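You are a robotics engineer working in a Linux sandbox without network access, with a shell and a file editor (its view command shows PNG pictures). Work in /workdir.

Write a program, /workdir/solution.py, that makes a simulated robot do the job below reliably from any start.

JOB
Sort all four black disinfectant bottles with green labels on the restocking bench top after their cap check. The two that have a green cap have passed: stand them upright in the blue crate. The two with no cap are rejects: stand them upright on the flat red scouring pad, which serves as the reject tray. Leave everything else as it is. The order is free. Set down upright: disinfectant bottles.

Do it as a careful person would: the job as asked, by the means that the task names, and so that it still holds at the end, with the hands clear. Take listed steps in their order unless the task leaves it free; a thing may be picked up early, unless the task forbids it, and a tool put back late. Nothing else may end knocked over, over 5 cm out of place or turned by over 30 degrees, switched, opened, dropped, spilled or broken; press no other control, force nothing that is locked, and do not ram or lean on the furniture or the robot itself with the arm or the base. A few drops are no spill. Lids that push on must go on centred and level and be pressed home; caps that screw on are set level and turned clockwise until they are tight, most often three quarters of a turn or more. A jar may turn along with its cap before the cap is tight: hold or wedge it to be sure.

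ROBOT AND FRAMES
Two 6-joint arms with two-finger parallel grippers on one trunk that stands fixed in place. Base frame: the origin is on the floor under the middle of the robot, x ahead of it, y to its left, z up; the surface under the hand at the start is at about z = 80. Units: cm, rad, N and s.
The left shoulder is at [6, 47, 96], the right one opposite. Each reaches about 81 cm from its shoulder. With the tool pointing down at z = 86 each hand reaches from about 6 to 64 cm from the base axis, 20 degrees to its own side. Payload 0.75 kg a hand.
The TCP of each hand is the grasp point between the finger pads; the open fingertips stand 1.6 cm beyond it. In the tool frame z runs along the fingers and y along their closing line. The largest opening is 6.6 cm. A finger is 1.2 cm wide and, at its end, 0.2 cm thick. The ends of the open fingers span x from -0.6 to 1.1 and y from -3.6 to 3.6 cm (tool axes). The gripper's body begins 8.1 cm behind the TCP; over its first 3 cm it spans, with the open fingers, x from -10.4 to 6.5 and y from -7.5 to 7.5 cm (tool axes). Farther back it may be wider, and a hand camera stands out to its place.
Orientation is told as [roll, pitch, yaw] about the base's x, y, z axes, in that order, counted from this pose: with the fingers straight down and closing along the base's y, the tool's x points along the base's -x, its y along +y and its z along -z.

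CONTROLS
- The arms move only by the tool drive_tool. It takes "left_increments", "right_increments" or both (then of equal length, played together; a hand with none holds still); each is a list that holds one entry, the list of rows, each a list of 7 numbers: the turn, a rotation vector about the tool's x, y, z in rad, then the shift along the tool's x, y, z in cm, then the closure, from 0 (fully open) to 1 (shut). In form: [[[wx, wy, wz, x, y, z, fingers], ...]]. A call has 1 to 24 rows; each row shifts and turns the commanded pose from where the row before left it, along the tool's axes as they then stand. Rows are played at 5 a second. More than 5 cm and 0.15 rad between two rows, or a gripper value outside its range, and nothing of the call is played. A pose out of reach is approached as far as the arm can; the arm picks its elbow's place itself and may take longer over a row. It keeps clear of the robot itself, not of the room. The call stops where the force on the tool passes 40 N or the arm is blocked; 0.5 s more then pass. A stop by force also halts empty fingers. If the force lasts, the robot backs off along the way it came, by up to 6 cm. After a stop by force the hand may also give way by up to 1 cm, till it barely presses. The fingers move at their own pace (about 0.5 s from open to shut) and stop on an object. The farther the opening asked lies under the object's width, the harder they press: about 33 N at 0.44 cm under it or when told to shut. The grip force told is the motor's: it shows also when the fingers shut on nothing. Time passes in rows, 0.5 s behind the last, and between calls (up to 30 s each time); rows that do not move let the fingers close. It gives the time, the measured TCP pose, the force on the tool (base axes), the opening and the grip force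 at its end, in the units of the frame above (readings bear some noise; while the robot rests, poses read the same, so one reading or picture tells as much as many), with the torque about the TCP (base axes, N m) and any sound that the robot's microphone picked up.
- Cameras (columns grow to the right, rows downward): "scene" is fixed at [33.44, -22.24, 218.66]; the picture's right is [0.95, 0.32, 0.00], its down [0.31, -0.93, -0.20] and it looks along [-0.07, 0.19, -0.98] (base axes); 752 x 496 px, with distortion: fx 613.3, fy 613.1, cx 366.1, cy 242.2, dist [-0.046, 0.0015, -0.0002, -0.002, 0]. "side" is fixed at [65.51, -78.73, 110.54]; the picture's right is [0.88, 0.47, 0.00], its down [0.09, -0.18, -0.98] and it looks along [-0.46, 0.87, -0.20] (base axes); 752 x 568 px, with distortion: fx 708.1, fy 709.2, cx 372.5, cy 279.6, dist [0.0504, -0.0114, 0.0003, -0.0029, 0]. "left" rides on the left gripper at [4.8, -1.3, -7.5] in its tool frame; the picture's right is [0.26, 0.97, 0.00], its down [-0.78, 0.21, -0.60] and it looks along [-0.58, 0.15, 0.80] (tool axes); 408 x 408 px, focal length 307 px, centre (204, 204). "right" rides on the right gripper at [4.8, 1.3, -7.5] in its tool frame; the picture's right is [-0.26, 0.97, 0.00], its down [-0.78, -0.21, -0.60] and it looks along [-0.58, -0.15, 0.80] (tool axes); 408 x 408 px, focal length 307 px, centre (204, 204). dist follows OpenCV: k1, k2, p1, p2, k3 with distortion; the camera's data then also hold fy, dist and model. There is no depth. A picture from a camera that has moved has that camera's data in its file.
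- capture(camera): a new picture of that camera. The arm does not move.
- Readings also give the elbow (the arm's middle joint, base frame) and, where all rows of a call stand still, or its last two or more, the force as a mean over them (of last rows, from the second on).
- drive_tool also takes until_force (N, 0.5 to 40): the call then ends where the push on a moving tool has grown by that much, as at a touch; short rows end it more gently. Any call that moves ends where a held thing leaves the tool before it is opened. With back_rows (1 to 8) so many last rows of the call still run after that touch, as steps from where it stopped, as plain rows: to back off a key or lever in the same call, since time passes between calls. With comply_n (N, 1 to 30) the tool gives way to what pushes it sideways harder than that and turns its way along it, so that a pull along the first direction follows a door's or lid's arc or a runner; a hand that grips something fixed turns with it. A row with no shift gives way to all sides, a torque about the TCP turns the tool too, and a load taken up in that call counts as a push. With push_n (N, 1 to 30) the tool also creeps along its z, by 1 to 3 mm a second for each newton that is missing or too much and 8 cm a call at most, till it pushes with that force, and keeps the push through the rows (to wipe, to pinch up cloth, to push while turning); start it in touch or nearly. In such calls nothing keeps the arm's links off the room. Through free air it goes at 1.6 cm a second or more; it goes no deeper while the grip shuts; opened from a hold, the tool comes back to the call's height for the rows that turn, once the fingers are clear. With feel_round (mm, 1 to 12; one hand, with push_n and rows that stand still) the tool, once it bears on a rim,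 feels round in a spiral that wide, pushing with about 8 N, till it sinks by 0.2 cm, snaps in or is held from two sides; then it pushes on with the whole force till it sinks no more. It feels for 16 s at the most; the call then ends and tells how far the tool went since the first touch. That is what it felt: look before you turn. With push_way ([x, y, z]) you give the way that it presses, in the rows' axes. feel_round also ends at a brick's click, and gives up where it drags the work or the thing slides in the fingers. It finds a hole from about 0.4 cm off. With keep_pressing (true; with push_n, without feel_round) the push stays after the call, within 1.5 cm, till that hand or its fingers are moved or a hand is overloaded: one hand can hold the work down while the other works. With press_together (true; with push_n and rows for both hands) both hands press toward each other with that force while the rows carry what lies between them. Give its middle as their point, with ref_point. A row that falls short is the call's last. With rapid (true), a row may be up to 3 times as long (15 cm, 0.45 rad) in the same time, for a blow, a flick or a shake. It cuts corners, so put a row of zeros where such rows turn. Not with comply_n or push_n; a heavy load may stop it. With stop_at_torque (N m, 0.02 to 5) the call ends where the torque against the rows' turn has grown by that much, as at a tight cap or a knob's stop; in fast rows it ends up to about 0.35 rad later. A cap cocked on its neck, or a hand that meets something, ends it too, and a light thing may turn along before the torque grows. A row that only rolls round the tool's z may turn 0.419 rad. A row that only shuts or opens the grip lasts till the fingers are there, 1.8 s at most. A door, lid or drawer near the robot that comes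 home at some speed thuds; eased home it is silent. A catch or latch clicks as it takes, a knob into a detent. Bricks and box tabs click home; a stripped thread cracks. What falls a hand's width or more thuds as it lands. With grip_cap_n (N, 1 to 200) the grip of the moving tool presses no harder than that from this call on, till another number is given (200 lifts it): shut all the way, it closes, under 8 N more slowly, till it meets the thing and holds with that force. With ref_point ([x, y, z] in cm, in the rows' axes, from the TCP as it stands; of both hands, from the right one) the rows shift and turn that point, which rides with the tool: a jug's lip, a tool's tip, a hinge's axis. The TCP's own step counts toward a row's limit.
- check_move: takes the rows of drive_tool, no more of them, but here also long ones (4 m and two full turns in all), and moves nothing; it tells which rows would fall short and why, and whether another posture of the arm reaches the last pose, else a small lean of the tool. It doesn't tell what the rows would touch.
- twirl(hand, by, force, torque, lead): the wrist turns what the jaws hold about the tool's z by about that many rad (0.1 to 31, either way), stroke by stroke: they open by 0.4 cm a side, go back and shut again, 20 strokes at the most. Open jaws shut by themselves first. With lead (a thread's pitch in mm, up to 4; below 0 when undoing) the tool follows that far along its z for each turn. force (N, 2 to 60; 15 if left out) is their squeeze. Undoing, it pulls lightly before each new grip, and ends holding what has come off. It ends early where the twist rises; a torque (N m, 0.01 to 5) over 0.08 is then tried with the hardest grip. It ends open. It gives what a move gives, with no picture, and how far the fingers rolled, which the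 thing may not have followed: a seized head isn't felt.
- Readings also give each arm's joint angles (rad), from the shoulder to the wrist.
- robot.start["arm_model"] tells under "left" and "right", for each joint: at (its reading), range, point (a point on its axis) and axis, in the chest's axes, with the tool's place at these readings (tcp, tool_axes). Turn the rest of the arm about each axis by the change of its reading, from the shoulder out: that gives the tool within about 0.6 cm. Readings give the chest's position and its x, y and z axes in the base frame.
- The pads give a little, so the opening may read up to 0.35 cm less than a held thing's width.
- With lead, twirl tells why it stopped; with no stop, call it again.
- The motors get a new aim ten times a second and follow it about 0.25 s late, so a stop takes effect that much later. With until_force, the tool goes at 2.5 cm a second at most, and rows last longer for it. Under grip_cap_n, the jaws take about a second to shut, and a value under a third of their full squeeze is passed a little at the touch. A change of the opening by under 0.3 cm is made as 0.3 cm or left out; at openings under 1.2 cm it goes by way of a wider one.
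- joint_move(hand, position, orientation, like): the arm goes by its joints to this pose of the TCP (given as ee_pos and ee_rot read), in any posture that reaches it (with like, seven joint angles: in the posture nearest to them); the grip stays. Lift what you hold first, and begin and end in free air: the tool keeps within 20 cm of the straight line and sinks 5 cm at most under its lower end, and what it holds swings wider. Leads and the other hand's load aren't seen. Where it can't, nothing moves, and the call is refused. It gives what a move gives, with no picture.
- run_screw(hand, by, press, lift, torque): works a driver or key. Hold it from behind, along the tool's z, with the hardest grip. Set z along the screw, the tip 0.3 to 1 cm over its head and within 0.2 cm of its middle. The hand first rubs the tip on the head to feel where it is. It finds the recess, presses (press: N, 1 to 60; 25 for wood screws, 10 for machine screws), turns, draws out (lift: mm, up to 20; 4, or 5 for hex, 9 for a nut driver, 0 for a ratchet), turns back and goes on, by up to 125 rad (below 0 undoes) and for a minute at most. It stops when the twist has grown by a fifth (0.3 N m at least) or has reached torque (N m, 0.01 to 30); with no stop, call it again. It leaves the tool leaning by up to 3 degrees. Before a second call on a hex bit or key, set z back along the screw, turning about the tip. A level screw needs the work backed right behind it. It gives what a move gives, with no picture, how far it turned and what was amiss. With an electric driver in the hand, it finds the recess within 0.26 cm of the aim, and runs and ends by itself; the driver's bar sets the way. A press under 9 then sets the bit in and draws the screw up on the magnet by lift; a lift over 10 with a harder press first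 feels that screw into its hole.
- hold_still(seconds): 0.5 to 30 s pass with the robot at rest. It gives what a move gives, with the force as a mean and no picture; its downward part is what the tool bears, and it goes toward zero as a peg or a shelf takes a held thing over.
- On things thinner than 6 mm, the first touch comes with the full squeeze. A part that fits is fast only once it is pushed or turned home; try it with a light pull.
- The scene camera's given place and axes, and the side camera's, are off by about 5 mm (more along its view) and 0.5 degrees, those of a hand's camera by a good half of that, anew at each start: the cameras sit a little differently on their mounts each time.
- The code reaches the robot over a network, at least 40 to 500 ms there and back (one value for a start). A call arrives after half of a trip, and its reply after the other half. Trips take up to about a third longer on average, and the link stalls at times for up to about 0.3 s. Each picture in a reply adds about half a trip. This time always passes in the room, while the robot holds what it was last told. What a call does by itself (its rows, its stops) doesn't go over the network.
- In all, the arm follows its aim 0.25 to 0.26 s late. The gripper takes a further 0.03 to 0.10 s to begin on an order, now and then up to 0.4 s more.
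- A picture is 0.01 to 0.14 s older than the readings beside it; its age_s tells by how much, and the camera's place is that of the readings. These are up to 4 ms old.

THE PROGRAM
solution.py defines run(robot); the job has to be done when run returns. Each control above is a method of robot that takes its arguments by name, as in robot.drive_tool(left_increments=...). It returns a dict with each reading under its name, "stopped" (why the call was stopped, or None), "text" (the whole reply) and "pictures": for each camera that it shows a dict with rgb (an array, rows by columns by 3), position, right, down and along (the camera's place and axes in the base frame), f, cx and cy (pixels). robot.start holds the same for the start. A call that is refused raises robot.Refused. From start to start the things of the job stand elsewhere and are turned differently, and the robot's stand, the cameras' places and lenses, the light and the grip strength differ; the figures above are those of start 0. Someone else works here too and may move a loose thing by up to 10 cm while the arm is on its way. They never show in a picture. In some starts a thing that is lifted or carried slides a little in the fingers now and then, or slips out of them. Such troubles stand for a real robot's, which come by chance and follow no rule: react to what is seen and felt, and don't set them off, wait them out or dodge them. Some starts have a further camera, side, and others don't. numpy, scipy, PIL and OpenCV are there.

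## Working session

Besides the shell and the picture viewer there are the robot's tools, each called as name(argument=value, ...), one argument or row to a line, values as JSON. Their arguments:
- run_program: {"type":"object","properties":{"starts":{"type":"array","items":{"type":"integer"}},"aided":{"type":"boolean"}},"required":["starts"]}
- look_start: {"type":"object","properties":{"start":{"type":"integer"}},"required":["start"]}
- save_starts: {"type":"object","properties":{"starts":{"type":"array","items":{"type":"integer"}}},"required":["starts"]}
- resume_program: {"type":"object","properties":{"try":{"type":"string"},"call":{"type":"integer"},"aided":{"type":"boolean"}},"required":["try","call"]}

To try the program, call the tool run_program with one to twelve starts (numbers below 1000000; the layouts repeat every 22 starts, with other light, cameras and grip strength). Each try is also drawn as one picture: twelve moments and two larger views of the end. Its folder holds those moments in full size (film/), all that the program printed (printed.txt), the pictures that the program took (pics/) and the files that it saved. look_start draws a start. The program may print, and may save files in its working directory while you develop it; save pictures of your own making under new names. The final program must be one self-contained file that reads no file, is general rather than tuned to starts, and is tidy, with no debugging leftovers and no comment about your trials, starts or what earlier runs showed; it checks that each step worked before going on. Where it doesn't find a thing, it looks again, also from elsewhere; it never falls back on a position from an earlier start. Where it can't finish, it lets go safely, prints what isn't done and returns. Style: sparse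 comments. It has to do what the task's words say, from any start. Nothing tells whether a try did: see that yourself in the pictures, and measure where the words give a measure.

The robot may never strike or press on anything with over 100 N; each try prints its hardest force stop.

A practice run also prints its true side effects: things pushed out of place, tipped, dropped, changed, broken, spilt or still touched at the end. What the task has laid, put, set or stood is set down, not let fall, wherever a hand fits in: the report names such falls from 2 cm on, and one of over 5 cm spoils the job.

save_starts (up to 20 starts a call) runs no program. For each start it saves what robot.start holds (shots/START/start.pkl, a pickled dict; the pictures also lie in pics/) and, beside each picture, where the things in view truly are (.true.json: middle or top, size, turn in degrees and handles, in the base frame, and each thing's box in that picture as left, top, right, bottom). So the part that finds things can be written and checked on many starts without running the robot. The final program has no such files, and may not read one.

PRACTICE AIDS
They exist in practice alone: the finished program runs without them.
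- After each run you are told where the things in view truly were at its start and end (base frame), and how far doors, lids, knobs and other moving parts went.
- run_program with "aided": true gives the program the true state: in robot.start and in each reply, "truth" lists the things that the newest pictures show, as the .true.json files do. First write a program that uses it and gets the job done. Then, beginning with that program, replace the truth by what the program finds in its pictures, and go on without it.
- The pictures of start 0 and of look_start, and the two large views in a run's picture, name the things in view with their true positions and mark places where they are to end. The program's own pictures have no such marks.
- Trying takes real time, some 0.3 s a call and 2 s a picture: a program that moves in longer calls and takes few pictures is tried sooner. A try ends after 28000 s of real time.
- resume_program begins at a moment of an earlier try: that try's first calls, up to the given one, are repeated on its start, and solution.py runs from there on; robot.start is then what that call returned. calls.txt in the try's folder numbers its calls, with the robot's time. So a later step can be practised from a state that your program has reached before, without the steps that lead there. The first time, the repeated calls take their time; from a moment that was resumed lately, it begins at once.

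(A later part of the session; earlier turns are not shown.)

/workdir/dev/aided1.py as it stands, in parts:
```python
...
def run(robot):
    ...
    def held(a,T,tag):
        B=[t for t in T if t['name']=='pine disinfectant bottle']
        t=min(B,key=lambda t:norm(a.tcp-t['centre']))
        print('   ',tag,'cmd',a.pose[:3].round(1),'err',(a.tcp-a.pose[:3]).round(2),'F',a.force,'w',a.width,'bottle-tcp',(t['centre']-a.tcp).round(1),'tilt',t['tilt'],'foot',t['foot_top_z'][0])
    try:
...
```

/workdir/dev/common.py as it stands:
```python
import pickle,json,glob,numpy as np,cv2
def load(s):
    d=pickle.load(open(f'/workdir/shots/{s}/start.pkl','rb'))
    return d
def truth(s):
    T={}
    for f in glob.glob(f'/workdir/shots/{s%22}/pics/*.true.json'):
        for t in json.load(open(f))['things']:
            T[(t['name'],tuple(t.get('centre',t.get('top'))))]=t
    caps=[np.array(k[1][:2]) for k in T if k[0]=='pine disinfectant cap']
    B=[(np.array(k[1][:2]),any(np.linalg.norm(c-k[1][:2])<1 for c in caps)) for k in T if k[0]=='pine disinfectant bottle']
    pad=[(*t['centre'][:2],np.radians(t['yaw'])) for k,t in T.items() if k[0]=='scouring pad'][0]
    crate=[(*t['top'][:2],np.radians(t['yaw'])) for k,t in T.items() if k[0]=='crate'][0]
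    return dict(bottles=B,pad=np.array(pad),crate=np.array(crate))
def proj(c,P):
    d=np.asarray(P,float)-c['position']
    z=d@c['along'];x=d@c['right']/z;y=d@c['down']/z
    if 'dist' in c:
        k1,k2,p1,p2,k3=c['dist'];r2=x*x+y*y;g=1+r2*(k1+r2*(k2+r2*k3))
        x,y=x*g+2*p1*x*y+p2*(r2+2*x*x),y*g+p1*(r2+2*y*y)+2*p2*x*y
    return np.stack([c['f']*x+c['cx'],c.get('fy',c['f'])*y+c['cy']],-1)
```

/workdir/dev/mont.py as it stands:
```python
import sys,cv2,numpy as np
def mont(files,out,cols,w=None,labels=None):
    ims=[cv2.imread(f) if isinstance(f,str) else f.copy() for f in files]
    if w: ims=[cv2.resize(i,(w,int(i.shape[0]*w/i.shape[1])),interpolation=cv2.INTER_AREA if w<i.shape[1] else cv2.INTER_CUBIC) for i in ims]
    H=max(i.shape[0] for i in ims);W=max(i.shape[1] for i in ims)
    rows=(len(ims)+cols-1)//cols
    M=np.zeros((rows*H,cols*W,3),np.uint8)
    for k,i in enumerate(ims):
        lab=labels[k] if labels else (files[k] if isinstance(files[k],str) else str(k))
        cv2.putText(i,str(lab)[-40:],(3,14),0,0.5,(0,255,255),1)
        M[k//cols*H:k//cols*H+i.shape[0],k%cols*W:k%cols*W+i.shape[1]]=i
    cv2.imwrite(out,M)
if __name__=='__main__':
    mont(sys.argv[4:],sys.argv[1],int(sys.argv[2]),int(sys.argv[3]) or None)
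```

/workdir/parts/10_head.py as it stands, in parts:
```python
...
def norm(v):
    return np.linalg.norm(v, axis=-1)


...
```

run_program(
  starts=[0,1,2,3,4,5,6,7,8,9,10,13],
  aided=true,
)

```text
start 0: the program ran to its end; ended at 181 s after 165 calls; force stops 0; side effects: none; picture: runs/005_start0/film.png
truly, at the start (base frame, cm): pine disinfectant bottle middle [27.2, 32.2, 89.3], turned 85.0 degrees; crate top [48.5, 18.4, 81.2], turned 90.0 degrees; pine disinfectant bottle middle [29.9, 2.4, 89.3], turned -165.0 degrees; pine disinfectant bottle middle [29.6, -6.7, 89.3], turned -13.0 degrees; scouring pad middle [45.7, -10.4, 80.5], turned -49.0 degrees; pine disinfectant bottle middle [32.3, -29.0, 89.3], turned -145.0 degrees; pine disinfectant cap middle [29.9, 2.4, 97.9], turned -165.0 degrees; pine disinfectant cap middle [27.2, 32.2, 97.9], turned 85.0 degrees; plastic crate middle [48.5, 18.4, 86.0], turned 90.0 degrees; measuring jug middle [69.8, 4.9, 87.2], turned 90.0 degrees; kitchen scale tare button middle [69.7, -22.5, 81.9], slid to -0.0 (shut 0.0, open 0.2)
truly, at the end (base frame, cm): pine disinfectant bottle middle [48.6, 23.9, 90.5], turned 92.0 degrees; crate top [48.5, 18.4, 81.2], turned 90.0 degrees; pine disinfectant bottle middle [48.6, 13.0, 90.5], turned -141.0 degrees; pine disinfectant bottle middle [44.0, -7.1, 90.1], turned -25.0 degrees; scouring pad middle [45.7, -10.3, 80.4], turned -49.0 degrees; pine disinfectant bottle middle [47.7, -13.4, 90.1], turned -138.0 degrees; bathroom cleaner cap middle [55.0, -60.0, 104.0], turned -95.0 degrees; pine disinfectant cap middle [48.6, 23.9, 99.1], turned 92.0 degrees; bathroom cleaner bottle middle [55.0, -60.0, 92.1], turned -95.0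 degrees; pine disinfectant cap middle [48.6, 13.0, 99.1], turned -141.0 degrees
truly, parts that move: kitchen scale tare button slides from 0 (shut) to 2 (open) mm: -0 at the start, -0 to -0 on the way, -0 at the end; print key slides from 0 (shut) to 4 (open) mm: -0 at the start, -0 to -0 on the way, -0 at the end; floor soap pump slides from 0 (shut) to 30 (open) mm: -0 at the start, -0 to -0 on the way, -0 at the end

start 1: the program ran to its end; ended at 182 s after 166 calls; force stops 0; side effects: none; picture: runs/005_start1/film.png
truly, at the start (base frame, cm): pine disinfectant bottle middle [36.1, 17.2, 89.3], turned 158.0 degrees; crate top [56.0, 24.5, 81.2], turned -90.0 degrees; pine disinfectant bottle middle [31.3, 7.8, 89.3], turned 23.0 degrees; pine disinfectant bottle middle [42.5, 0.0, 89.3], turned 77.0 degrees; scouring pad middle [50.6, -22.2, 80.5], turned -115.0 degrees; pine disinfectant bottle middle [34.9, -14.0, 89.3], turned 48.0 degrees; pine disinfectant cap middle [36.1, 17.2, 97.9], turned 158.0 degrees; pine disinfectant cap middle [31.3, 7.8, 97.9], turned 23.0 degrees; plastic crate middle [56.0, 24.5, 86.0], turned -90.0 degrees
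truly, at the end (base frame, cm): pine disinfectant bottle middle [56.2, 29.6, 90.5], turned -178.0 degrees; crate top [56.0, 24.5, 81.2], turned -90.0 degrees; pine disinfectant bottle middle [51.8, 19.1, 90.5], turned 48.0 degrees; pine disinfectant bottle middle [48.7, -24.8, 90.1], turned 58.0 degrees; scouring pad middle [50.7, -22.2, 80.4], turned -115.0 degrees; pine disinfectant bottle middle [52.7, -19.0, 90.1], turned 31.0 degrees; bathroom cleaner cap middle [55.0, -65.0, 104.0], turned -95.0 degrees; pine disinfectant cap middle [56.2, 29.6, 99.1], turned -178.0 degrees; pine disinfectant cap middle [51.8, 19.1, 99.1], turned 48.0 degrees; bathroom cleaner bottle middle [55.0, -65.0, 92.1], turned -95.0 degrees
truly, parts that move: kitchen scale tare button slides from 0 (shut) to 2 (open) mm: -0 at the start, -0 to -0 on the way, -0 at the end; print key slides from 0 (shut) to 4 (open) mm: -0 at the start, -0 to -0 on the way, -0 at the end; clear key slides from 0 (shut) to 4 (open) mm: -0 at the start, -0 to -0 on the way, -0 at the end; floor soap pump slides from 0 (shut) to 30 (open) mm: -0 at the start, -0 to -0 on the way, -0 at the end; checker power switch turns from 8 (shut) to -8 (open) degrees: -8 at the start, -8 to -8 on the way, -8 at the end

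start 2: the program ran to its end; ended at 209 s after 204 calls; force stops 0; side effects: none; picture: runs/005_start2/film.png
truly, at the start (base frame, cm): pine disinfectant bottle middle [29.4, 15.7, 89.3], turned 73.0 degrees; crate top [56.0, 22.8, 81.2], turned -90.0 degrees; pine disinfectant bottle middle [29.4, 4.8, 89.3], turned 150.0 degrees; pine disinfectant bottle middle [47.1, -0.5, 89.3], turned -75.0 degrees; scouring pad middle [60.7, -13.7, 80.5], turned 22.0 degrees; pine disinfectant bottle middle [40.9, -16.8, 89.3], turned -68.0 degrees; pine disinfectant cap middle [29.4, 15.7, 97.9], turned 73.0 degrees; pine disinfectant cap middle [29.4, 4.8, 97.9], turned 150.0 degrees; plastic crate middle [56.0, 22.8, 86.0], turned -90.0 degrees
truly, at the end (base frame, cm): pine disinfectant bottle middle [56.0, 28.2, 90.5], turned 108.0 degrees; crate top [56.0, 22.8, 81.2], turned -90.0 degrees; pine disinfectant bottle middle [51.7, 18.7, 90.5], turned 172.0 degrees; pine disinfectant bottle middle [63.7, -11.7, 90.1], turned -92.0 degrees; scouring pad middle [60.7, -13.7, 80.4], turned 22.0 degrees; pine disinfectant bottle middle [57.3, -16.3, 90.1], turned -77.0 degrees; bathroom cleaner cap middle [55.0, -65.0, 104.0], turned -95.0 degrees; pine disinfectant cap middle [56.0, 28.2, 99.1], turned 108.0 degrees; pine disinfectant cap middle [51.7, 18.7, 99.1], turned 172.0 degrees; bathroom cleaner bottle middle [55.0, -65.0, 92.1], turned -95.0 degrees
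truly, parts that move: kitchen scale tare button slides from 0 (shut) to 2 (open) mm: -0 at the start, -0 to -0 on the way, -0 at the end; floor soap pump slides from 0 (shut) to 30 (open) mm: -0 at the start, -0 to -0 on the way, -0 at the end

start 3: the program ran to its end; ended at 190 s after 166 calls; force stops 0; side effects: none; picture: runs/005_start3/film.png
truly, at the start (base frame, cm): pine disinfectant bottle middle [30.6, 27.3, 89.3], turned 108.0 degrees; crate top [54.4, 27.0, 81.2], turned 82.0 degrees; pine disinfectant bottle middle [27.8, 16.3, 89.3], turned 13.0 degrees; pine disinfectant bottle middle [33.9, 0.3, 89.3], turned -94.0 degrees; scouring pad middle [63.4, -7.3, 80.5], turned -169.0 degrees; pine disinfectant bottle middle [31.6, -24.9, 89.3], turned -100.0 degrees; pine disinfectant cap middle [30.6, 27.3, 97.9], turned 108.0 degrees; pine disinfectant cap middle [27.8, 16.3, 97.9], turned 13.0 degrees; plastic crate middle [54.4, 27.0, 86.0], turned 82.0 degrees
truly, at the end (base frame, cm): pine disinfectant bottle middle [55.6, 32.6, 90.5], turned 130.0 degrees; crate top [54.4, 27.0, 81.2], turned 82.0 degrees; pine disinfectant bottle middle [53.9, 21.1, 90.5], turned 39.0 degrees; pine disinfectant bottle middle [67.2, -5.1, 90.0], turned -117.0 degrees; scouring pad middle [63.4, -7.3, 80.4], turned -169.0 degrees; pine disinfectant bottle middle [60.0, -7.9, 90.1], turned -111.0 degrees; bathroom cleaner cap middle [55.0, -60.0, 104.0], turned -95.0 degrees; pine disinfectant cap middle [55.6, 32.6, 99.1], turned 130.0 degrees; pine disinfectant cap middle [53.9, 21.1, 99.1], turned 39.0 degrees; bathroom cleaner bottle middle [55.0, -60.0, 92.1], turned -95.0 degrees; toilet cleaner cap middle [56.4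, -72.2, 101.1], turned -85.0 degrees; plastic crate middle [54.4, 27.0, 86.0], turned 82.0 degrees
truly, parts that move: kitchen scale tare button slides from 0 (shut) to 2 (open) mm: -0 at the start, -0 to -0 on the way, -0 at the end; floor soap pump slides from 0 (shut) to 30 (open) mm: -0 at the start, -0 to -0 on the way, -0 at the end; print key slides from 0 (shut) to 4 (open) mm: -0 at the start, -0 to -0 on the way, -0 at the end

start 4: the program ran to its end; ended at 197 s after 188 calls; force stops 0; side effects: none; picture: runs/005_start4/film.png
truly, at the start (base frame, cm): pine disinfectant bottle middle [34.4, 25.8, 89.3], turned -89.0 degrees; crate top [56.0, 23.1, 81.2], turned -91.0 degrees; pine disinfectant bottle middle [48.3, 1.0, 89.3], turned -6.0 degrees; pine disinfectant bottle middle [33.7, -14.1, 89.3], turned -110.0 degrees; scouring pad middle [49.0, -17.4, 80.5], turned -121.0 degrees; pine disinfectant bottle middle [42.5, -34.6, 89.3], turned -32.0 degrees; pine disinfectant cap middle [34.4, 25.8, 97.9], turned -89.0 degrees; pine disinfectant cap middle [48.3, 1.0, 97.9], turned -6.0 degrees; plastic crate middle [56.0, 23.1, 86.0], turned -91.0 degrees
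truly, at the end (base frame, cm): pine disinfectant bottle middle [56.3, 28.7, 90.5], turned -72.0 degrees; pine disinfectant bottle middle [56.1, 17.9, 90.5], turned 12.0 degrees; pine disinfectant bottle middle [52.1, -14.5, 90.1], turned -128.0 degrees; scouring pad middle [49.1, -17.4, 80.4], turned -121.0 degrees; pine disinfectant bottle middle [46.5, -20.2, 90.1], turned -15.0 degrees; pine disinfectant cap middle [56.3, 28.7, 99.1], turned -72.0 degrees; pine disinfectant cap middle [56.1, 17.9, 99.1], turned 12.0 degrees
truly, parts that move: kitchen scale tare button slides from 0 (shut) to 2 (open) mm: -0 at the start, -0 to -0 on the way, -0 at the end; floor soap pump slides from 0 (shut) to 30 (open) mm: -0 at the start, -0 to -0 on the way, -0 at the end; print key slides from 0 (shut) to 4 (open) mm: -0 at the start, -0 to -0 on the way, -0 at the end; checker power switch turns from 8 (shut) to -8 (open) degrees: -8 at the start, -8 to -8 on the way, -8 at the end

start 5: the program ran to its end; ended at 163 s after 164 calls; force stops 0; side effects: none; picture: runs/005_start5/film.png
truly, at the start (base frame, cm): pine disinfectant bottle middle [33.5, 16.0, 89.3], turned 67.0 degrees; crate top [63.5, 24.0, 81.2], turned -163.0 degrees; pine disinfectant bottle middle [33.2, -2.4, 89.3], turned -135.0 degrees; pine disinfectant bottle middle [31.9, -19.3, 89.3], turned -10.0 degrees; scouring pad middle [52.9, -11.3, 80.5], turned 61.0 degrees; pine disinfectant bottle middle [47.3, -27.5, 89.3], turned 132.0 degrees; pine disinfectant cap middle [33.5, 16.0, 97.9], turned 67.0 degrees; pine disinfectant cap middle [33.2, -2.4, 97.9], turned -135.0 degrees; measuring jug middle [77.5, -4.1, 87.2], turned 90.0 degrees
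truly, at the end (base frame, cm): pine disinfectant bottle middle [57.4, 26.9, 90.5], turned 94.0 degrees; crate top [63.5, 24.0, 81.2], turned -163.0 degrees; pine disinfectant bottle middle [56.3, 17.5, 90.5], turned -105.0 degrees; pine disinfectant bottle middle [54.4, -7.6, 90.1], turned -17.0 degrees; scouring pad middle [53.0, -11.3, 80.4], turned 61.0 degrees; pine disinfectant bottle middle [51.4, -15.7, 90.1], turned 141.0 degrees; bathroom cleaner cap middle [55.0, -65.0, 104.0], turned -95.0 degrees; pine disinfectant cap middle [57.4, 26.9, 99.1], turned 94.0 degrees; bathroom cleaner bottle middle [55.0, -65.0, 92.1], turned -95.0 degrees; pine disinfectant cap middle [56.3, 17.5, 99.1], turned -105.0 degrees; toilet cleaner cap middle [56.4, -77.2, 101.1], turned -85.0 degrees
truly, parts that move: floor soap pump slides from 0 (shut) to 30 (open) mm: -0 at the start, -0 to -0 on the way, -0 at the end; kitchen scale tare button slides from 0 (shut) to 2 (open) mm: -0 at the start, -0 to -0 on the way, -0 at the end; print key slides from 0 (shut) to 4 (open) mm: -0 at the start, -0 to -0 on the way, -0 at the end; clear key slides from 0 (shut) to 4 (open) mm: -0 at the start, -0 to -0 on the way, -0 at the end; checker power switch turns from 8 (shut) to -8 (open) degrees: -8 at the start, -8 to -8 on the way, -8 at the end

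start 6: the program ran to its end; ended at 198 s after 157 calls; force stops 0; side effects: none; picture: runs/005_start6/film.png
truly, at the start (base frame, cm): pine disinfectant bottle middle [32.3, 25.2, 89.3], turned -69.0 degrees; crate top [53.3, 22.0, 81.2], turned -90.0 degrees; pine disinfectant bottle middle [33.8, 2.9, 89.3], turned 164.0 degrees; pine disinfectant bottle middle [39.4, -14.5, 89.3], turned -158.0 degrees; scouring pad middle [54.9, -22.8, 80.5], turned 0.0 degrees; pine disinfectant bottle middle [41.8, -24.0, 89.3], turned -154.0 degrees; pine disinfectant cap middle [32.3, 25.2, 97.9], turned -69.0 degrees; pine disinfectant cap middle [33.8, 2.9, 97.9], turned 164.0 degrees; plastic crate middle [53.3, 22.0, 86.0], turned -90.0 degrees; measuring jug middle [74.8, 5.0, 87.2], turned 90.0 degrees
truly, at the end (base frame, cm): pine disinfectant bottle middle [53.7, 27.7, 90.5], turned -52.0 degrees; crate top [53.3, 22.0, 81.2], turned -90.0 degrees; pine disinfectant bottle middle [53.5, 16.8, 90.5], turned -172.0 degrees; pine disinfectant bottle middle [59.3, -22.0, 90.0], turned 178.0 degrees; scouring pad middle [55.0, -22.8, 80.4], turned -1.0 degrees; pine disinfectant bottle middle [51.8, -24.2, 90.0], turned -152.0 degrees; pine disinfectant cap middle [53.7, 27.7, 99.1], turned -52.0 degrees; bathroom cleaner cap middle [60.0, -60.0, 104.0], turned -95.0 degrees; pine disinfectant cap middle [53.5, 16.8, 99.1], turned -172.0 degrees; bathroom cleaner bottle middle [60.0, -60.0, 92.1], turned -95.0 degrees
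truly, parts that move: kitchen scale tare button slides from 0 (shut) to 2 (open) mm: -0 at the start, -0 to -0 on the way, -0 at the end; print key slides from 0 (shut) to 4 (open) mm: -0 at the start, -0 to -0 on the way, -0 at the end; clear key slides from 0 (shut) to 4 (open) mm: -0 at the start, -0 to -0 on the way, -0 at the end; checker power switch turns from 8 (shut) to -8 (open) degrees: -8 at the start, -8 to -8 on the way, -8 at the end; floor soap pump slides from 0 (shut) to 30 (open) mm: -0 at the start, -0 to -0 on the way, -0 at the end

start 7: the program ran to its end; ended at 208 s after 167 calls; force stops 0; side effects: none; picture: runs/005_start7/film.png
truly, at the start (base frame, cm): pine disinfectant bottle middle [32.6, 24.4, 89.3], turned 72.0 degrees; crate top [60.9, 25.0, 81.2], turned -15.0 degrees; pine disinfectant bottle middle [38.4, -5.1, 89.3], turned 120.0 degrees; pine disinfectant bottle middle [45.5, -14.9, 89.3], turned -10.0 degrees; scouring pad middle [55.9, -32.9, 80.5], turned 171.0 degrees; pine disinfectant bottle middle [36.9, -40.6, 89.3], turned -159.0 degrees; pine disinfectant cap middle [38.4, -5.1, 97.9], turned 120.0 degrees; pine disinfectant cap middle [32.6, 24.4, 97.9], turned 72.0 degrees; plastic crate middle [60.9, 25.0, 86.0], turned -15.0 degrees
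truly, at the end (base frame, cm): pine disinfectant bottle middle [57.0, 31.0, 90.5], turned 95.0 degrees; crate top [60.9, 25.0, 81.2], turned -15.0 degrees; pine disinfectant bottle middle [50.7, 23.2, 90.5], turned 150.0 degrees; pine disinfectant bottle middle [60.0, -33.0, 90.1], turned -34.0 degrees; scouring pad middle [56.0, -32.8, 80.4], turned 171.0 degrees; pine disinfectant bottle middle [52.7, -33.1, 90.1], turned -160.0 degrees; pine disinfectant cap middle [50.7, 23.2, 99.1], turned 150.0 degrees; pine disinfectant cap middle [57.0, 31.0, 99.1], turned 95.0 degrees; bathroom cleaner cap middle [60.0, -60.0, 104.0], turned -95.0 degrees; bathroom cleaner bottle middle [60.0, -60.0, 92.1], turned -95.0 degrees
truly, parts that move: kitchen scale tare button slides from 0 (shut) to 2 (open) mm: -0 at the start, -0 to -0 on the way, -0 at the end; print key slides from 0 (shut) to 4 (open) mm: -0 at the start, -0 to -0 on the way, -0 at the end; clear key slides from 0 (shut) to 4 (open) mm: -0 at the start, -0 to -0 on the way, -0 at the end; checker power switch turns from 8 (shut) to -8 (open) degrees: -8 at the start, -8 to -8 on the way, -8 at the end

start 8: the program ran to its end; ended at 188 s after 182 calls; force stops 0; side effects: none; picture: runs/005_start8/film.png
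truly, at the start (base frame, cm): pine disinfectant bottle middle [28.2, 19.9, 89.3], turned -111.0 degrees; crate top [51.5, 17.0, 81.2], turned -90.0 degrees; pine disinfectant bottle middle [32.7, 5.7, 89.3], turned 155.0 degrees; pine disinfectant bottle middle [33.4, -8.4, 89.3], turned -86.0 degrees; scouring pad middle [47.5, -13.2, 80.5], turned -118.0 degrees; pine disinfectant bottle middle [36.2, -36.0, 89.3], turned -151.0 degrees; pine disinfectant cap middle [32.7, 5.7, 97.9], turned 155.0 degrees; pine disinfectant cap middle [28.2, 19.9, 97.9], turned -111.0 degrees; plastic crate middle [51.5, 17.0, 86.0], turned -90.0 degrees; measuring jug middle [73.0, -0.1, 87.2], turned 90.0 degrees
truly, at the end (base frame, cm): pine disinfectant bottle middle [51.6, 22.7, 90.5], turned -90.0 degrees; crate top [51.5, 17.0, 81.2], turned -90.0 degrees; pine disinfectant bottle middle [46.3, 12.1, 90.5], turned 171.0 degrees; pine disinfectant bottle middle [48.5, -9.8, 90.1], turned -102.0 degrees; scouring pad middle [47.6, -13.1, 80.4], turned -118.0 degrees; pine disinfectant bottle middle [46.4, -17.4, 90.1], turned -142.0 degrees; bathroom cleaner cap middle [55.0, -65.0, 104.0], turned -95.0 degrees; pine disinfectant cap middle [51.6, 22.7, 99.1], turned -90.0 degrees; bathroom cleaner bottle middle [55.0, -65.0, 92.1], turned -95.0 degrees; pine disinfectant cap middle [46.3, 12.1, 99.1], turned 171.0 degrees
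truly, parts that move: kitchen scale tare button slides from 0 (shut) to 2 (open) mm: -0 at the start, -0 to -0 on the way, -0 at the end; floor soap pump slides from 0 (shut) to 30 (open) mm: -0 at the start, -0 to -0 on the way, -0 at the end; print key slides from 0 (shut) to 4 (open) mm: -0 at the start, -0 to -0 on the way, -0 at the end; clear key slides from 0 (shut) to 4 (open) mm: -0 at the start, -0 to -0 on the way, -0 at the end

start 9: the program ran to its end; ended at 175 s after 162 calls; force stops 0; side effects: none; picture: runs/005_start9/film.png
truly, at the start (base frame, cm): pine disinfectant bottle middle [38.5, 13.6, 89.3], turned -171.0 degrees; crate top [65.5, 31.6, 81.2], turned 87.0 degrees; pine disinfectant bottle middle [33.9, -9.4, 89.3], turned 14.0 degrees; pine disinfectant bottle middle [46.3, -8.7, 89.3], turned 123.0 degrees; scouring pad middle [62.5, -13.7, 80.5], turned -62.0 degrees; pine disinfectant bottle middle [32.1, -32.1, 89.3], turned -48.0 degrees; pine disinfectant cap middle [38.5, 13.6, 97.9], turned -171.0 degrees; pine disinfectant cap middle [33.9, -9.4, 97.9], turned 14.0 degrees; plastic crate middle [65.5, 31.6, 86.0], turned 87.0 degrees
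truly, at the end (base frame, cm): pine disinfectant bottle middle [60.4, 26.4, 90.5], turned -145.0 degrees; crate top [65.5, 31.6, 81.2], turned 87.0 degrees; pine disinfectant bottle middle [66.1, 37.5, 90.5], turned 70.0 degrees; pine disinfectant bottle middle [61.6, -9.6, 90.1], turned 113.0 degrees; scouring pad middle [62.5, -13.7, 80.4], turned -62.0 degrees; pine disinfectant bottle middle [62.4, -17.3, 90.1], turned -53.0 degrees; bathroom cleaner cap middle [60.0, -65.0, 104.0], turned -95.0 degrees; pine disinfectant cap middle [60.4, 26.4, 99.1], turned -145.0 degrees; pine disinfectant cap middle [66.1, 37.5, 99.1], turned 70.0 degrees
truly, parts that move: kitchen scale tare button slides from 0 (shut) to 2 (open) mm: -0 at the start, -0 to -0 on the way, -0 at the end; floor soap pump slides from 0 (shut) to 30 (open) mm: -0 at the start, -0 to -0 on the way, -0 at the end

start 10: the program ran to its end; ended at 203 s after 161 calls; force stops 0; side effects: none; picture: runs/005_start10/film.png
truly, at the start (base frame, cm): pine disinfectant bottle middle [32.8, 10.2, 89.3], turned -45.0 degrees; crate top [57.9, 7.3, 81.2], turned 91.0 degrees; pine disinfectant bottle middle [39.5, -2.2, 89.3], turned -75.0 degrees; pine disinfectant bottle middle [34.8, -19.3, 89.3], turned -104.0 degrees; scouring pad middle [61.8, -37.1, 80.5], turned -82.0 degrees; pine disinfectant bottle middle [49.9, -25.4, 89.3], turned -179.0 degrees; pine disinfectant cap middle [32.8, 10.2, 97.9], turned -45.0 degrees; pine disinfectant cap middle [39.5, -2.2, 97.9], turned -75.0 degrees; plastic crate middle [57.9, 7.3, 86.0], turned 91.0 degrees; bathroom cleaner cap middle [60.0, -65.0, 104.0], turned -95.0 degrees; bathroom cleaner bottle middle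 [60.0, -65.0, 92.1], turned -95.0 degrees
truly, at the end (base frame, cm): pine disinfectant bottle middle [57.5, 12.5, 90.5], turned -27.0 degrees; pine disinfectant bottle middle [53.4, 1.6, 90.5], turned -64.0 degrees; pine disinfectant bottle middle [61.8, -32.7, 90.0], turned -132.0 degrees; scouring pad middle [61.9, -37.1, 80.4], turned -82.0 degrees; pine disinfectant bottle middle [60.6, -39.3, 90.0], turned 166.0 degrees; bathroom cleaner cap middle [60.0, -65.0, 104.0], turned -95.0 degrees
truly, parts that move: kitchen scale tare button slides from 0 (shut) to 2 (open) mm: -0 at the start, -0 to -0 on the way, -0 at the end; print key slides from 0 (shut) to 4 (open) mm: -0 at the start, -0 to -0 on the way, -0 at the end; clear key slides from 0 (shut) to 4 (open) mm: -0 at the start, -0 to -0 on the way, -0 at the end; checker power switch turns from 8 (shut) to -8 (open) degrees: -8 at the start, -8 to -8 on the way, -8 at the end; label printer lid turns from 0 (shut) to 105 (open) degrees: -0 at the start, -0 to -0 on the way, -0 at the end; floor soap pump slides from 0 (shut) to 30 (open) mm: -0 at the start, -0 to -0 on the way, -0 at the end

start 13: the program ran to its end; ended at 195 s after 167 calls; force stops 0; side effects: none; picture: runs/005_start13/film.png
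truly, at the start (base frame, cm): pine disinfectant bottle middle [33.7, 17.0, 89.3], turned -166.0 degrees; crate top [60.5, 27.7, 81.2], turned 85.0 degrees; pine disinfectant bottle middle [30.7, 4.3, 89.3], turned -86.0 degrees; pine disinfectant bottle middle [44.1, 3.1, 89.3], turned -114.0 degrees; scouring pad middle [65.1, -5.1, 80.5], turned -54.0 degrees; pine disinfectant bottle middle [41.0, -14.8, 89.3], turned -129.0 degrees; pine disinfectant cap middle [33.7, 17.0, 97.9], turned -166.0 degrees; pine disinfectant cap middle [30.7, 4.3, 97.9], turned -86.0 degrees; plastic crate middle [60.5, 27.7, 86.0], turned 85.0 degrees
truly, at the end (base frame, cm): pine disinfectant bottle middle [60.9, 33.7, 90.5], turned -133.0 degrees; crate top [60.5, 27.7, 81.2], turned 85.0 degrees; pine disinfectant bottle middle [55.2, 23.0, 90.5], turned -53.0 degrees; pine disinfectant bottle middle [62.5, -2.5, 90.1], turned -129.0 degrees; scouring pad middle [65.1, -5.1, 80.4], turned -54.0 degrees; pine disinfectant bottle middle [68.3, -7.5, 90.1], turned -138.0 degrees; pine disinfectant cap middle [60.9, 33.7, 99.1], turned -133.0 degrees; bathroom cleaner cap middle [60.0, -65.0, 104.0], turned -95.0 degrees; pine disinfectant cap middle [55.2, 23.0, 99.1], turned -53.0 degrees
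truly, parts that move: kitchen scale tare button slides from 0 (shut) to 2 (open) mm: -0 at the start, -0 to -0 on the way, -0 at the end; floor soap pump slides from 0 (shut) to 30 (open) mm: -0 at the start, -0 to -0 on the way, -0 at the end; print key slides from 0 (shut) to 4 (open) mm: -0 at the start, -0 to -0 on the way, -0 at the end; clear key slides from 0 (shut) to 4 (open) mm: -0 at the start, -0 to -0 on the way, -0 at the end
```

```bash
cd /workdir; grep -B4 -A3 'INTERR\|MOVED' runs/005_start*/printed.txt | cut -c10-230; grep -h PLACED runs/005_start*/printed.txt | grep right | cut -c13- | paste - - ; grep -h 'lift\|hover' runs/005_start*/printed.txt | sed 's/.*w //; s/bottle-tcp//; s/foot.*//' | paste - - | awk '$1<3.2'
```

```text
start2/printed.txt-move right [ 40.9  -16.8   97.7    0.     0.44] [ 57.61 -15.92  98.6    0.     0.44]
start2/printed.txt-    at cmd [ 41.2 -16.5  98.2] err [-0.39 -0.29 -0.56] F [-11.   -7.2  -0.9] w 6.6 bottle-tcp [ 0.1 -0.  -8.4] tilt 0 foot 80.0
start2/printed.txt-    shut cmd [ 41.2 -16.5  98.2] err [-0.25 -0.25 -0.42] F [-7.2 -6.3  0. ] w 2.67 bottle-tcp [-0.3  0.3 -8.4] tilt 3 foot 79.9
start2/printed.txt-    lift cmd [ 40.9 -16.8 103.2] err [-0.13 -0.17 -2.9 ] F [  2.6   1.  -13.9] w 2.66 bottle-tcp [-0.6  0.1 -8.3] tilt 4 foot 82.4
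start2/printed.txt:INTERRUPTED stopped in row 4 (right hand): the held thing left the tool; the commanded pose is now the measured one [ 44.49 -16.63 102.77]
start2/printed.txt-    trouble cmd [ 44.5 -16.6 102.8] err [0. 0. 0.] F [2.9 2.3 2. ] w 0.0 bottle-tcp [ -3.6  -0.4 -13.5] tilt 0 foot 80.0
start2/printed.txt-world [([29.4, 15.7, 80.0], True), ([29.4, 4.8, 80.0], True), ([63.6, -11.8, 80.8], False), ([40.9, -17.0, 80.0], False)] [ 60.7  -13.7    0.38] [56.   22.8  -1.57]
start2/printed.txt-move right [ 40.9  -17.    97.7    0.     0.44] [ 57.61 -15.92  98.6    0.     0.44]

start2/printed.txt-world [([29.4, 15.7, 80.0], True), ([29.4, 4.8, 80.0], True), ([63.7, -11.7, 80.8], False), ([57.3, -16.3, 80.8], False)] [ 60.7  -13.7    0.38] [56.   22.8  -1.57]
start2/printed.txt-move left [29.4  15.7  97.7   0.    0.26] [56.   28.3  98.9   0.    0.26]
start2/printed.txt-    at cmd [29.5 15.6 97.8] err [-0.13  0.04 -0.13] F [ 0.7 -0.4  4.9] w 6.6 bottle-tcp [ 0.   0.  -8.4] tilt 0 foot 80.0
start2/printed.txt-    shut cmd [29.5 15.6 97.8] err [-0.11  0.03 -0.15] F [-4.9  5.   1.4] w 3.39 bottle-tcp [-0.1 -0.  -8.4] tilt 0 foot 80.0
start2/printed.txt:INTERRUPTED stopped in row 9 (left hand): the held thing left the tool; the commanded pose is now the measured one [ 29.39  15.78 101.32]
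start2/printed.txt-    trouble cmd [ 29.4  15.8 101.3] err [0. 0. 0.] F [-0.8  2.  -2.9] w 0.0 bottle-tcp [  0.3   1.2 -12. ] tilt 0 foot 80.0
start2/printed.txt-world [([29.7, 17.0, 80.0], True), ([29.4, 4.8, 80.0], True), ([63.7, -11.7, 80.8], False), ([57.3, -16.3, 80.8], False)] [ 60.7  -13.7    0.38] [56.   22.8  -1.57]
start2/printed.txt-move left [29.7  17.   97.7   0.    0.26] [56.   28.3  98.9   0.    0.26]

start4/printed.txt-world [([34.4, 25.8, 80.0], True), ([48.3, 1.0, 80.0], True), ([33.7, -14.1, 80.0], False), ([42.5, -34.6, 80.0], False)] [ 49.   -17.4   -2.11] [56.   23.1  -1.59]
start4/printed.txt-move right [ 33.7  -14.1   97.7    0.     0.26] [ 51.68 -14.69  98.6    0.     0.26]
start4/printed.txt-    at cmd [ 33.7 -14.   97.8] err [-0.08 -0.2  -0.13] F [-1.8 -2.   4.8] w 6.6 bottle-tcp [ 0.1  0.1 -8.4] tilt 0 foot 80.0
start4/printed.txt-    shut cmd [ 33.7 -14.   97.8] err [-0.19 -0.02 -0.18] F [-3.3 -3.5  5.6] w 3.04 bottle-tcp [ 0.3 -0.1 -8.3] tilt 1 foot 80.0
start4/printed.txt:INTERRUPTED stopped in row 6 (right hand): the held thing left the tool; the commanded pose is now the measured one [ 33.66 -14.14 100.01]
start4/printed.txt-    trouble cmd [ 33.7 -14.1 100. ] err [0. 0. 0.] F [0.3 0.1 0.5] w 0.0 bottle-tcp [  0.3   0.4 -10.5] tilt 5 foot 79.9
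start4/printed.txt-world [([34.4, 25.8, 80.0], True), ([48.3, 1.0, 80.0], True), ([33.5, -14.4, 80.0], False), ([42.5, -34.6, 80.0], False)] [ 49.   -17.4   -2.11] [56.   23.1  -1.59]
start4/printed.txt-move right [ 33.5  -14.4   97.7    0.     0.26] [ 51.68 -14.69  98.6    0.     0.26]

start8/printed.txt-world [([28.2, 19.9, 80.0], True), ([32.7, 5.7, 80.0], True), ([48.5, -9.8, 80.8], False), ([46.4, -17.4, 80.8], False)] [ 47.6  -13.1   -2.06] [51.5  17.   -1.57]
start8/printed.txt-move left [28.2  19.9  97.7   0.    0.26] [51.5  22.5  98.9   0.    0.26]
start8/printed.txt-    at cmd [28.2 19.8 97.6] err [ 0.02  0.15 -0.02] F [0.  1.4 5.6] w 6.6 bottle-tcp [-0.  -0.  -8.3] tilt 0 foot 80.0
start8/printed.txt-    shut cmd [28.2 19.8 97.6] err [ 0.07  0.11 -0.06] F [1.1 0.  6.1] w 3.45 bottle-tcp [-0.2 -0.2 -8.2] tilt 1 foot 80.0
start8/printed.txt:INTERRUPTED stopped in row 9 (left hand): the held thing left the tool; the commanded pose is now the measured one [ 28.04  20.06 101.72]
start8/printed.txt-    trouble cmd [ 28.   20.1 101.7] err [0. 0. 0.] F [ 0.7 -0.5 -0.5] w 0.0 bottle-tcp [ -0.1   0.5 -12.4] tilt 0 foot 80.0
start8/printed.txt-world [([27.9, 20.7, 80.0], True), ([32.7, 5.7, 80.0], True), ([48.5, -9.8, 80.8], False), ([46.4, -17.4, 80.8], False)] [ 47.6  -13.1   -2.06] [51.5  17.   -1.57]
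start8/printed.txt-move left [27.9  20.7  97.7   0.    0.26] [51.5  22.5  98.9   0.    0.26]
 lean [ 0. 15.] out -0.17 side -0.09 tilt 0	 lean [40. 15.] out 0.42 side -0.17 tilt 0
 lean [ 0. 15.] out -0.12 side 0.34 tilt 0	 lean [ 0. 25.] out 0.6 side 0.11 tilt 0
 lean [ 0. 20.] out -0.32 side 0.71 tilt 0	 lean [20. 15.] out -0.03 side 1.79 tilt 0
 lean [ 0. 65.] out 0.29 side -0.11 tilt 0	 lean [ 0. 60.] out 0.32 side -0.08 tilt 0
 lean [ 0. 45.] out -0.33 side -0.17 tilt 0	 lean [ 0. 25.] out -0.46 side -0.17 tilt 0
 lean [ 0. 65.] out 0.62 side 0.31 tilt 0	 lean [ 0. 40.] out 0.62 side 0.77 tilt 0
 lean [ 0. 15.] out 0.37 side -0.03 tilt 0	 lean [ 0. 15.] out 0.1 side -0.17 tilt 0
 lean [ 0. 30.] out 0.4 side -0.29 tilt 0	 lean [ 0. 15.] out -0.82 side -0.31 tilt 0
 lean [ 0. 20.] out 0.59 side -0.39 tilt 0	 lean [ 0. 15.] out 0.22 side -0.67 tilt 0
 lean [ 0. 15.] out 0.09 side -0.45 tilt 0	 lean [ 0. 15.] out 0.6 side -0.07 tilt 0
 lean [ 0. 15.] out -0.21 side -0.33 tilt 0	 lean [ 0. 15.] out -0.39 side -0.37 tilt 0
 lean [ 0. 45.] out 0.26 side 0.32 tilt 0	 lean [20. 40.] out -0.64 side 0.83 tilt 0
2.7  [-0.2 -0.2 -8.6] tilt 2 	2.7  [-0.1 -0.1 -8.6] tilt 1 
2.73  [-0.1 -0.2 -8.7] tilt 2 	2.73  [ 0.1  0.1 -8.7] tilt 1 
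2.71  [-0.4  0.2 -8.3] tilt 2 	2.71  [ 0.   0.2 -8.4] tilt 1 
2.67  [-0.3  0.1 -8.5] tilt 2 	2.67  [ 0.2  0.3 -8.6] tilt 2 
2.69  [-0.5  0.2 -8.3] tilt 4 	2.69  [ 0.1  0.2 -8.5] tilt 3 
2.66  [-0.6  0.2 -8.3] tilt 5 	2.55  [-0.3  0.6 -8.9] tilt 6 
2.46  [-0.2  0.1 -8.4] tilt 1 	2.46  [-0.1  0.1 -8.5] tilt 2 
2.5  [-0.3 -0.1 -8.4] tilt 1 	2.5  [-0.1  0.  -8.5] tilt 2 
2.42  [-0.8  0.1 -9.2] tilt 2 	2.42  [-0.6  0.  -9.4] tilt 3 
2.66  [-0.6  0.1 -8.3] tilt 4 	2.68  [-0.6  0.  -8.3] tilt 4 
2.68  [-0.5  0.  -8.5] tilt 3 	3.36  [-0.3  0.2 -8.2] tilt 2 
2.69  [ 0.3  0.2 -8.3] tilt 2 	2.69  [-0.1  0.1 -8.8] tilt 1 
2.55  [ 0.1  0.4 -9.2] tilt 3 	3.39  [-0.2  0.1 -8.3] tilt 2 
2.8  [ 0.4 -0.1 -8.6] tilt 1 	2.84  [-0.3  0.1 -8.5] tilt 2 
2.84  [-0.1 -0.3 -8.6] tilt 1 	3.34  [-0.1  0.3 -8.3] tilt 2 
2.86  [ 0.4  0.  -8.8] tilt 0 	2.72  [-0.3 -0.4 -8.8] tilt 2 
2.72  [-0.2 -0.5 -8.8] tilt 2 	3.36  [ 0.   0.5 -8.3] tilt 2 
2.73  [ 0.6 -0.1 -8.9] tilt 0 	2.55  [  0.1  -0.7 -10.8] tilt 1 
2.55  [  0.3  -0.4 -11. ] tilt 1 	3.41  [-0.3 -0.1 -8.1] tilt 2 
2.83  [ 0.3 -0.2 -8.6] tilt 1 	2.72  [-0.1 -0.  -8.7] tilt 2 
2.72  [ 0.2 -0.1 -8.7] tilt 1 	3.33  [ 0.1  0.6 -8.2] tilt 2 
2.7  [ 0.2 -0.3 -8.7] tilt 2 	2.69  [-0.3 -0.4 -8.8] tilt 4 
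2.69  [ 0.  -0.4 -8.8] tilt 2 	3.45  [-0.2  0.1 -8.2] tilt 2 
2.77  [ 0.1  0.1 -8.4] tilt 4 	2.68  [-0.4  0.3 -8.2] tilt 4 
2.68  [-0.5 -0.2 -8.3] tilt 4 	3.42  [ 0.  -0.  -8.3] tilt 1 
```

```bash
cd /workdir; python3 - <<'E'
import sys;sys.path.insert(0,'dev')
from common import *
from mont import mont
ims=[];lab=[]
for s in [0,1,2,3,6,9,10,13]:
    log=pickle.load(open(f'runs/005_start{s}/log.pkl','rb'))
    L=[e for e in log if e['tag']=='hover'][3:6]
    for e in L:
        p=e['pic'];im=p['rgb'][...,::-1].copy()
        if e['cam'] in('scene','side'):
            c=e['arms']['right'][0]-[0,0,9];u,v=proj(p,c);h=int(20*p['f']/np.linalg.norm(c-p['position']))
            im=cv2.getRectSubPix(im,(2*h,2*h),(float(u),float(v)))
        ims.append((255*(im/255.)**0.75).astype(np.uint8));lab.append(f"{s} {e['cam']}")
mont(ims,'dev/m1.png',6,290,lab)
E
```

```text
(no output)
```

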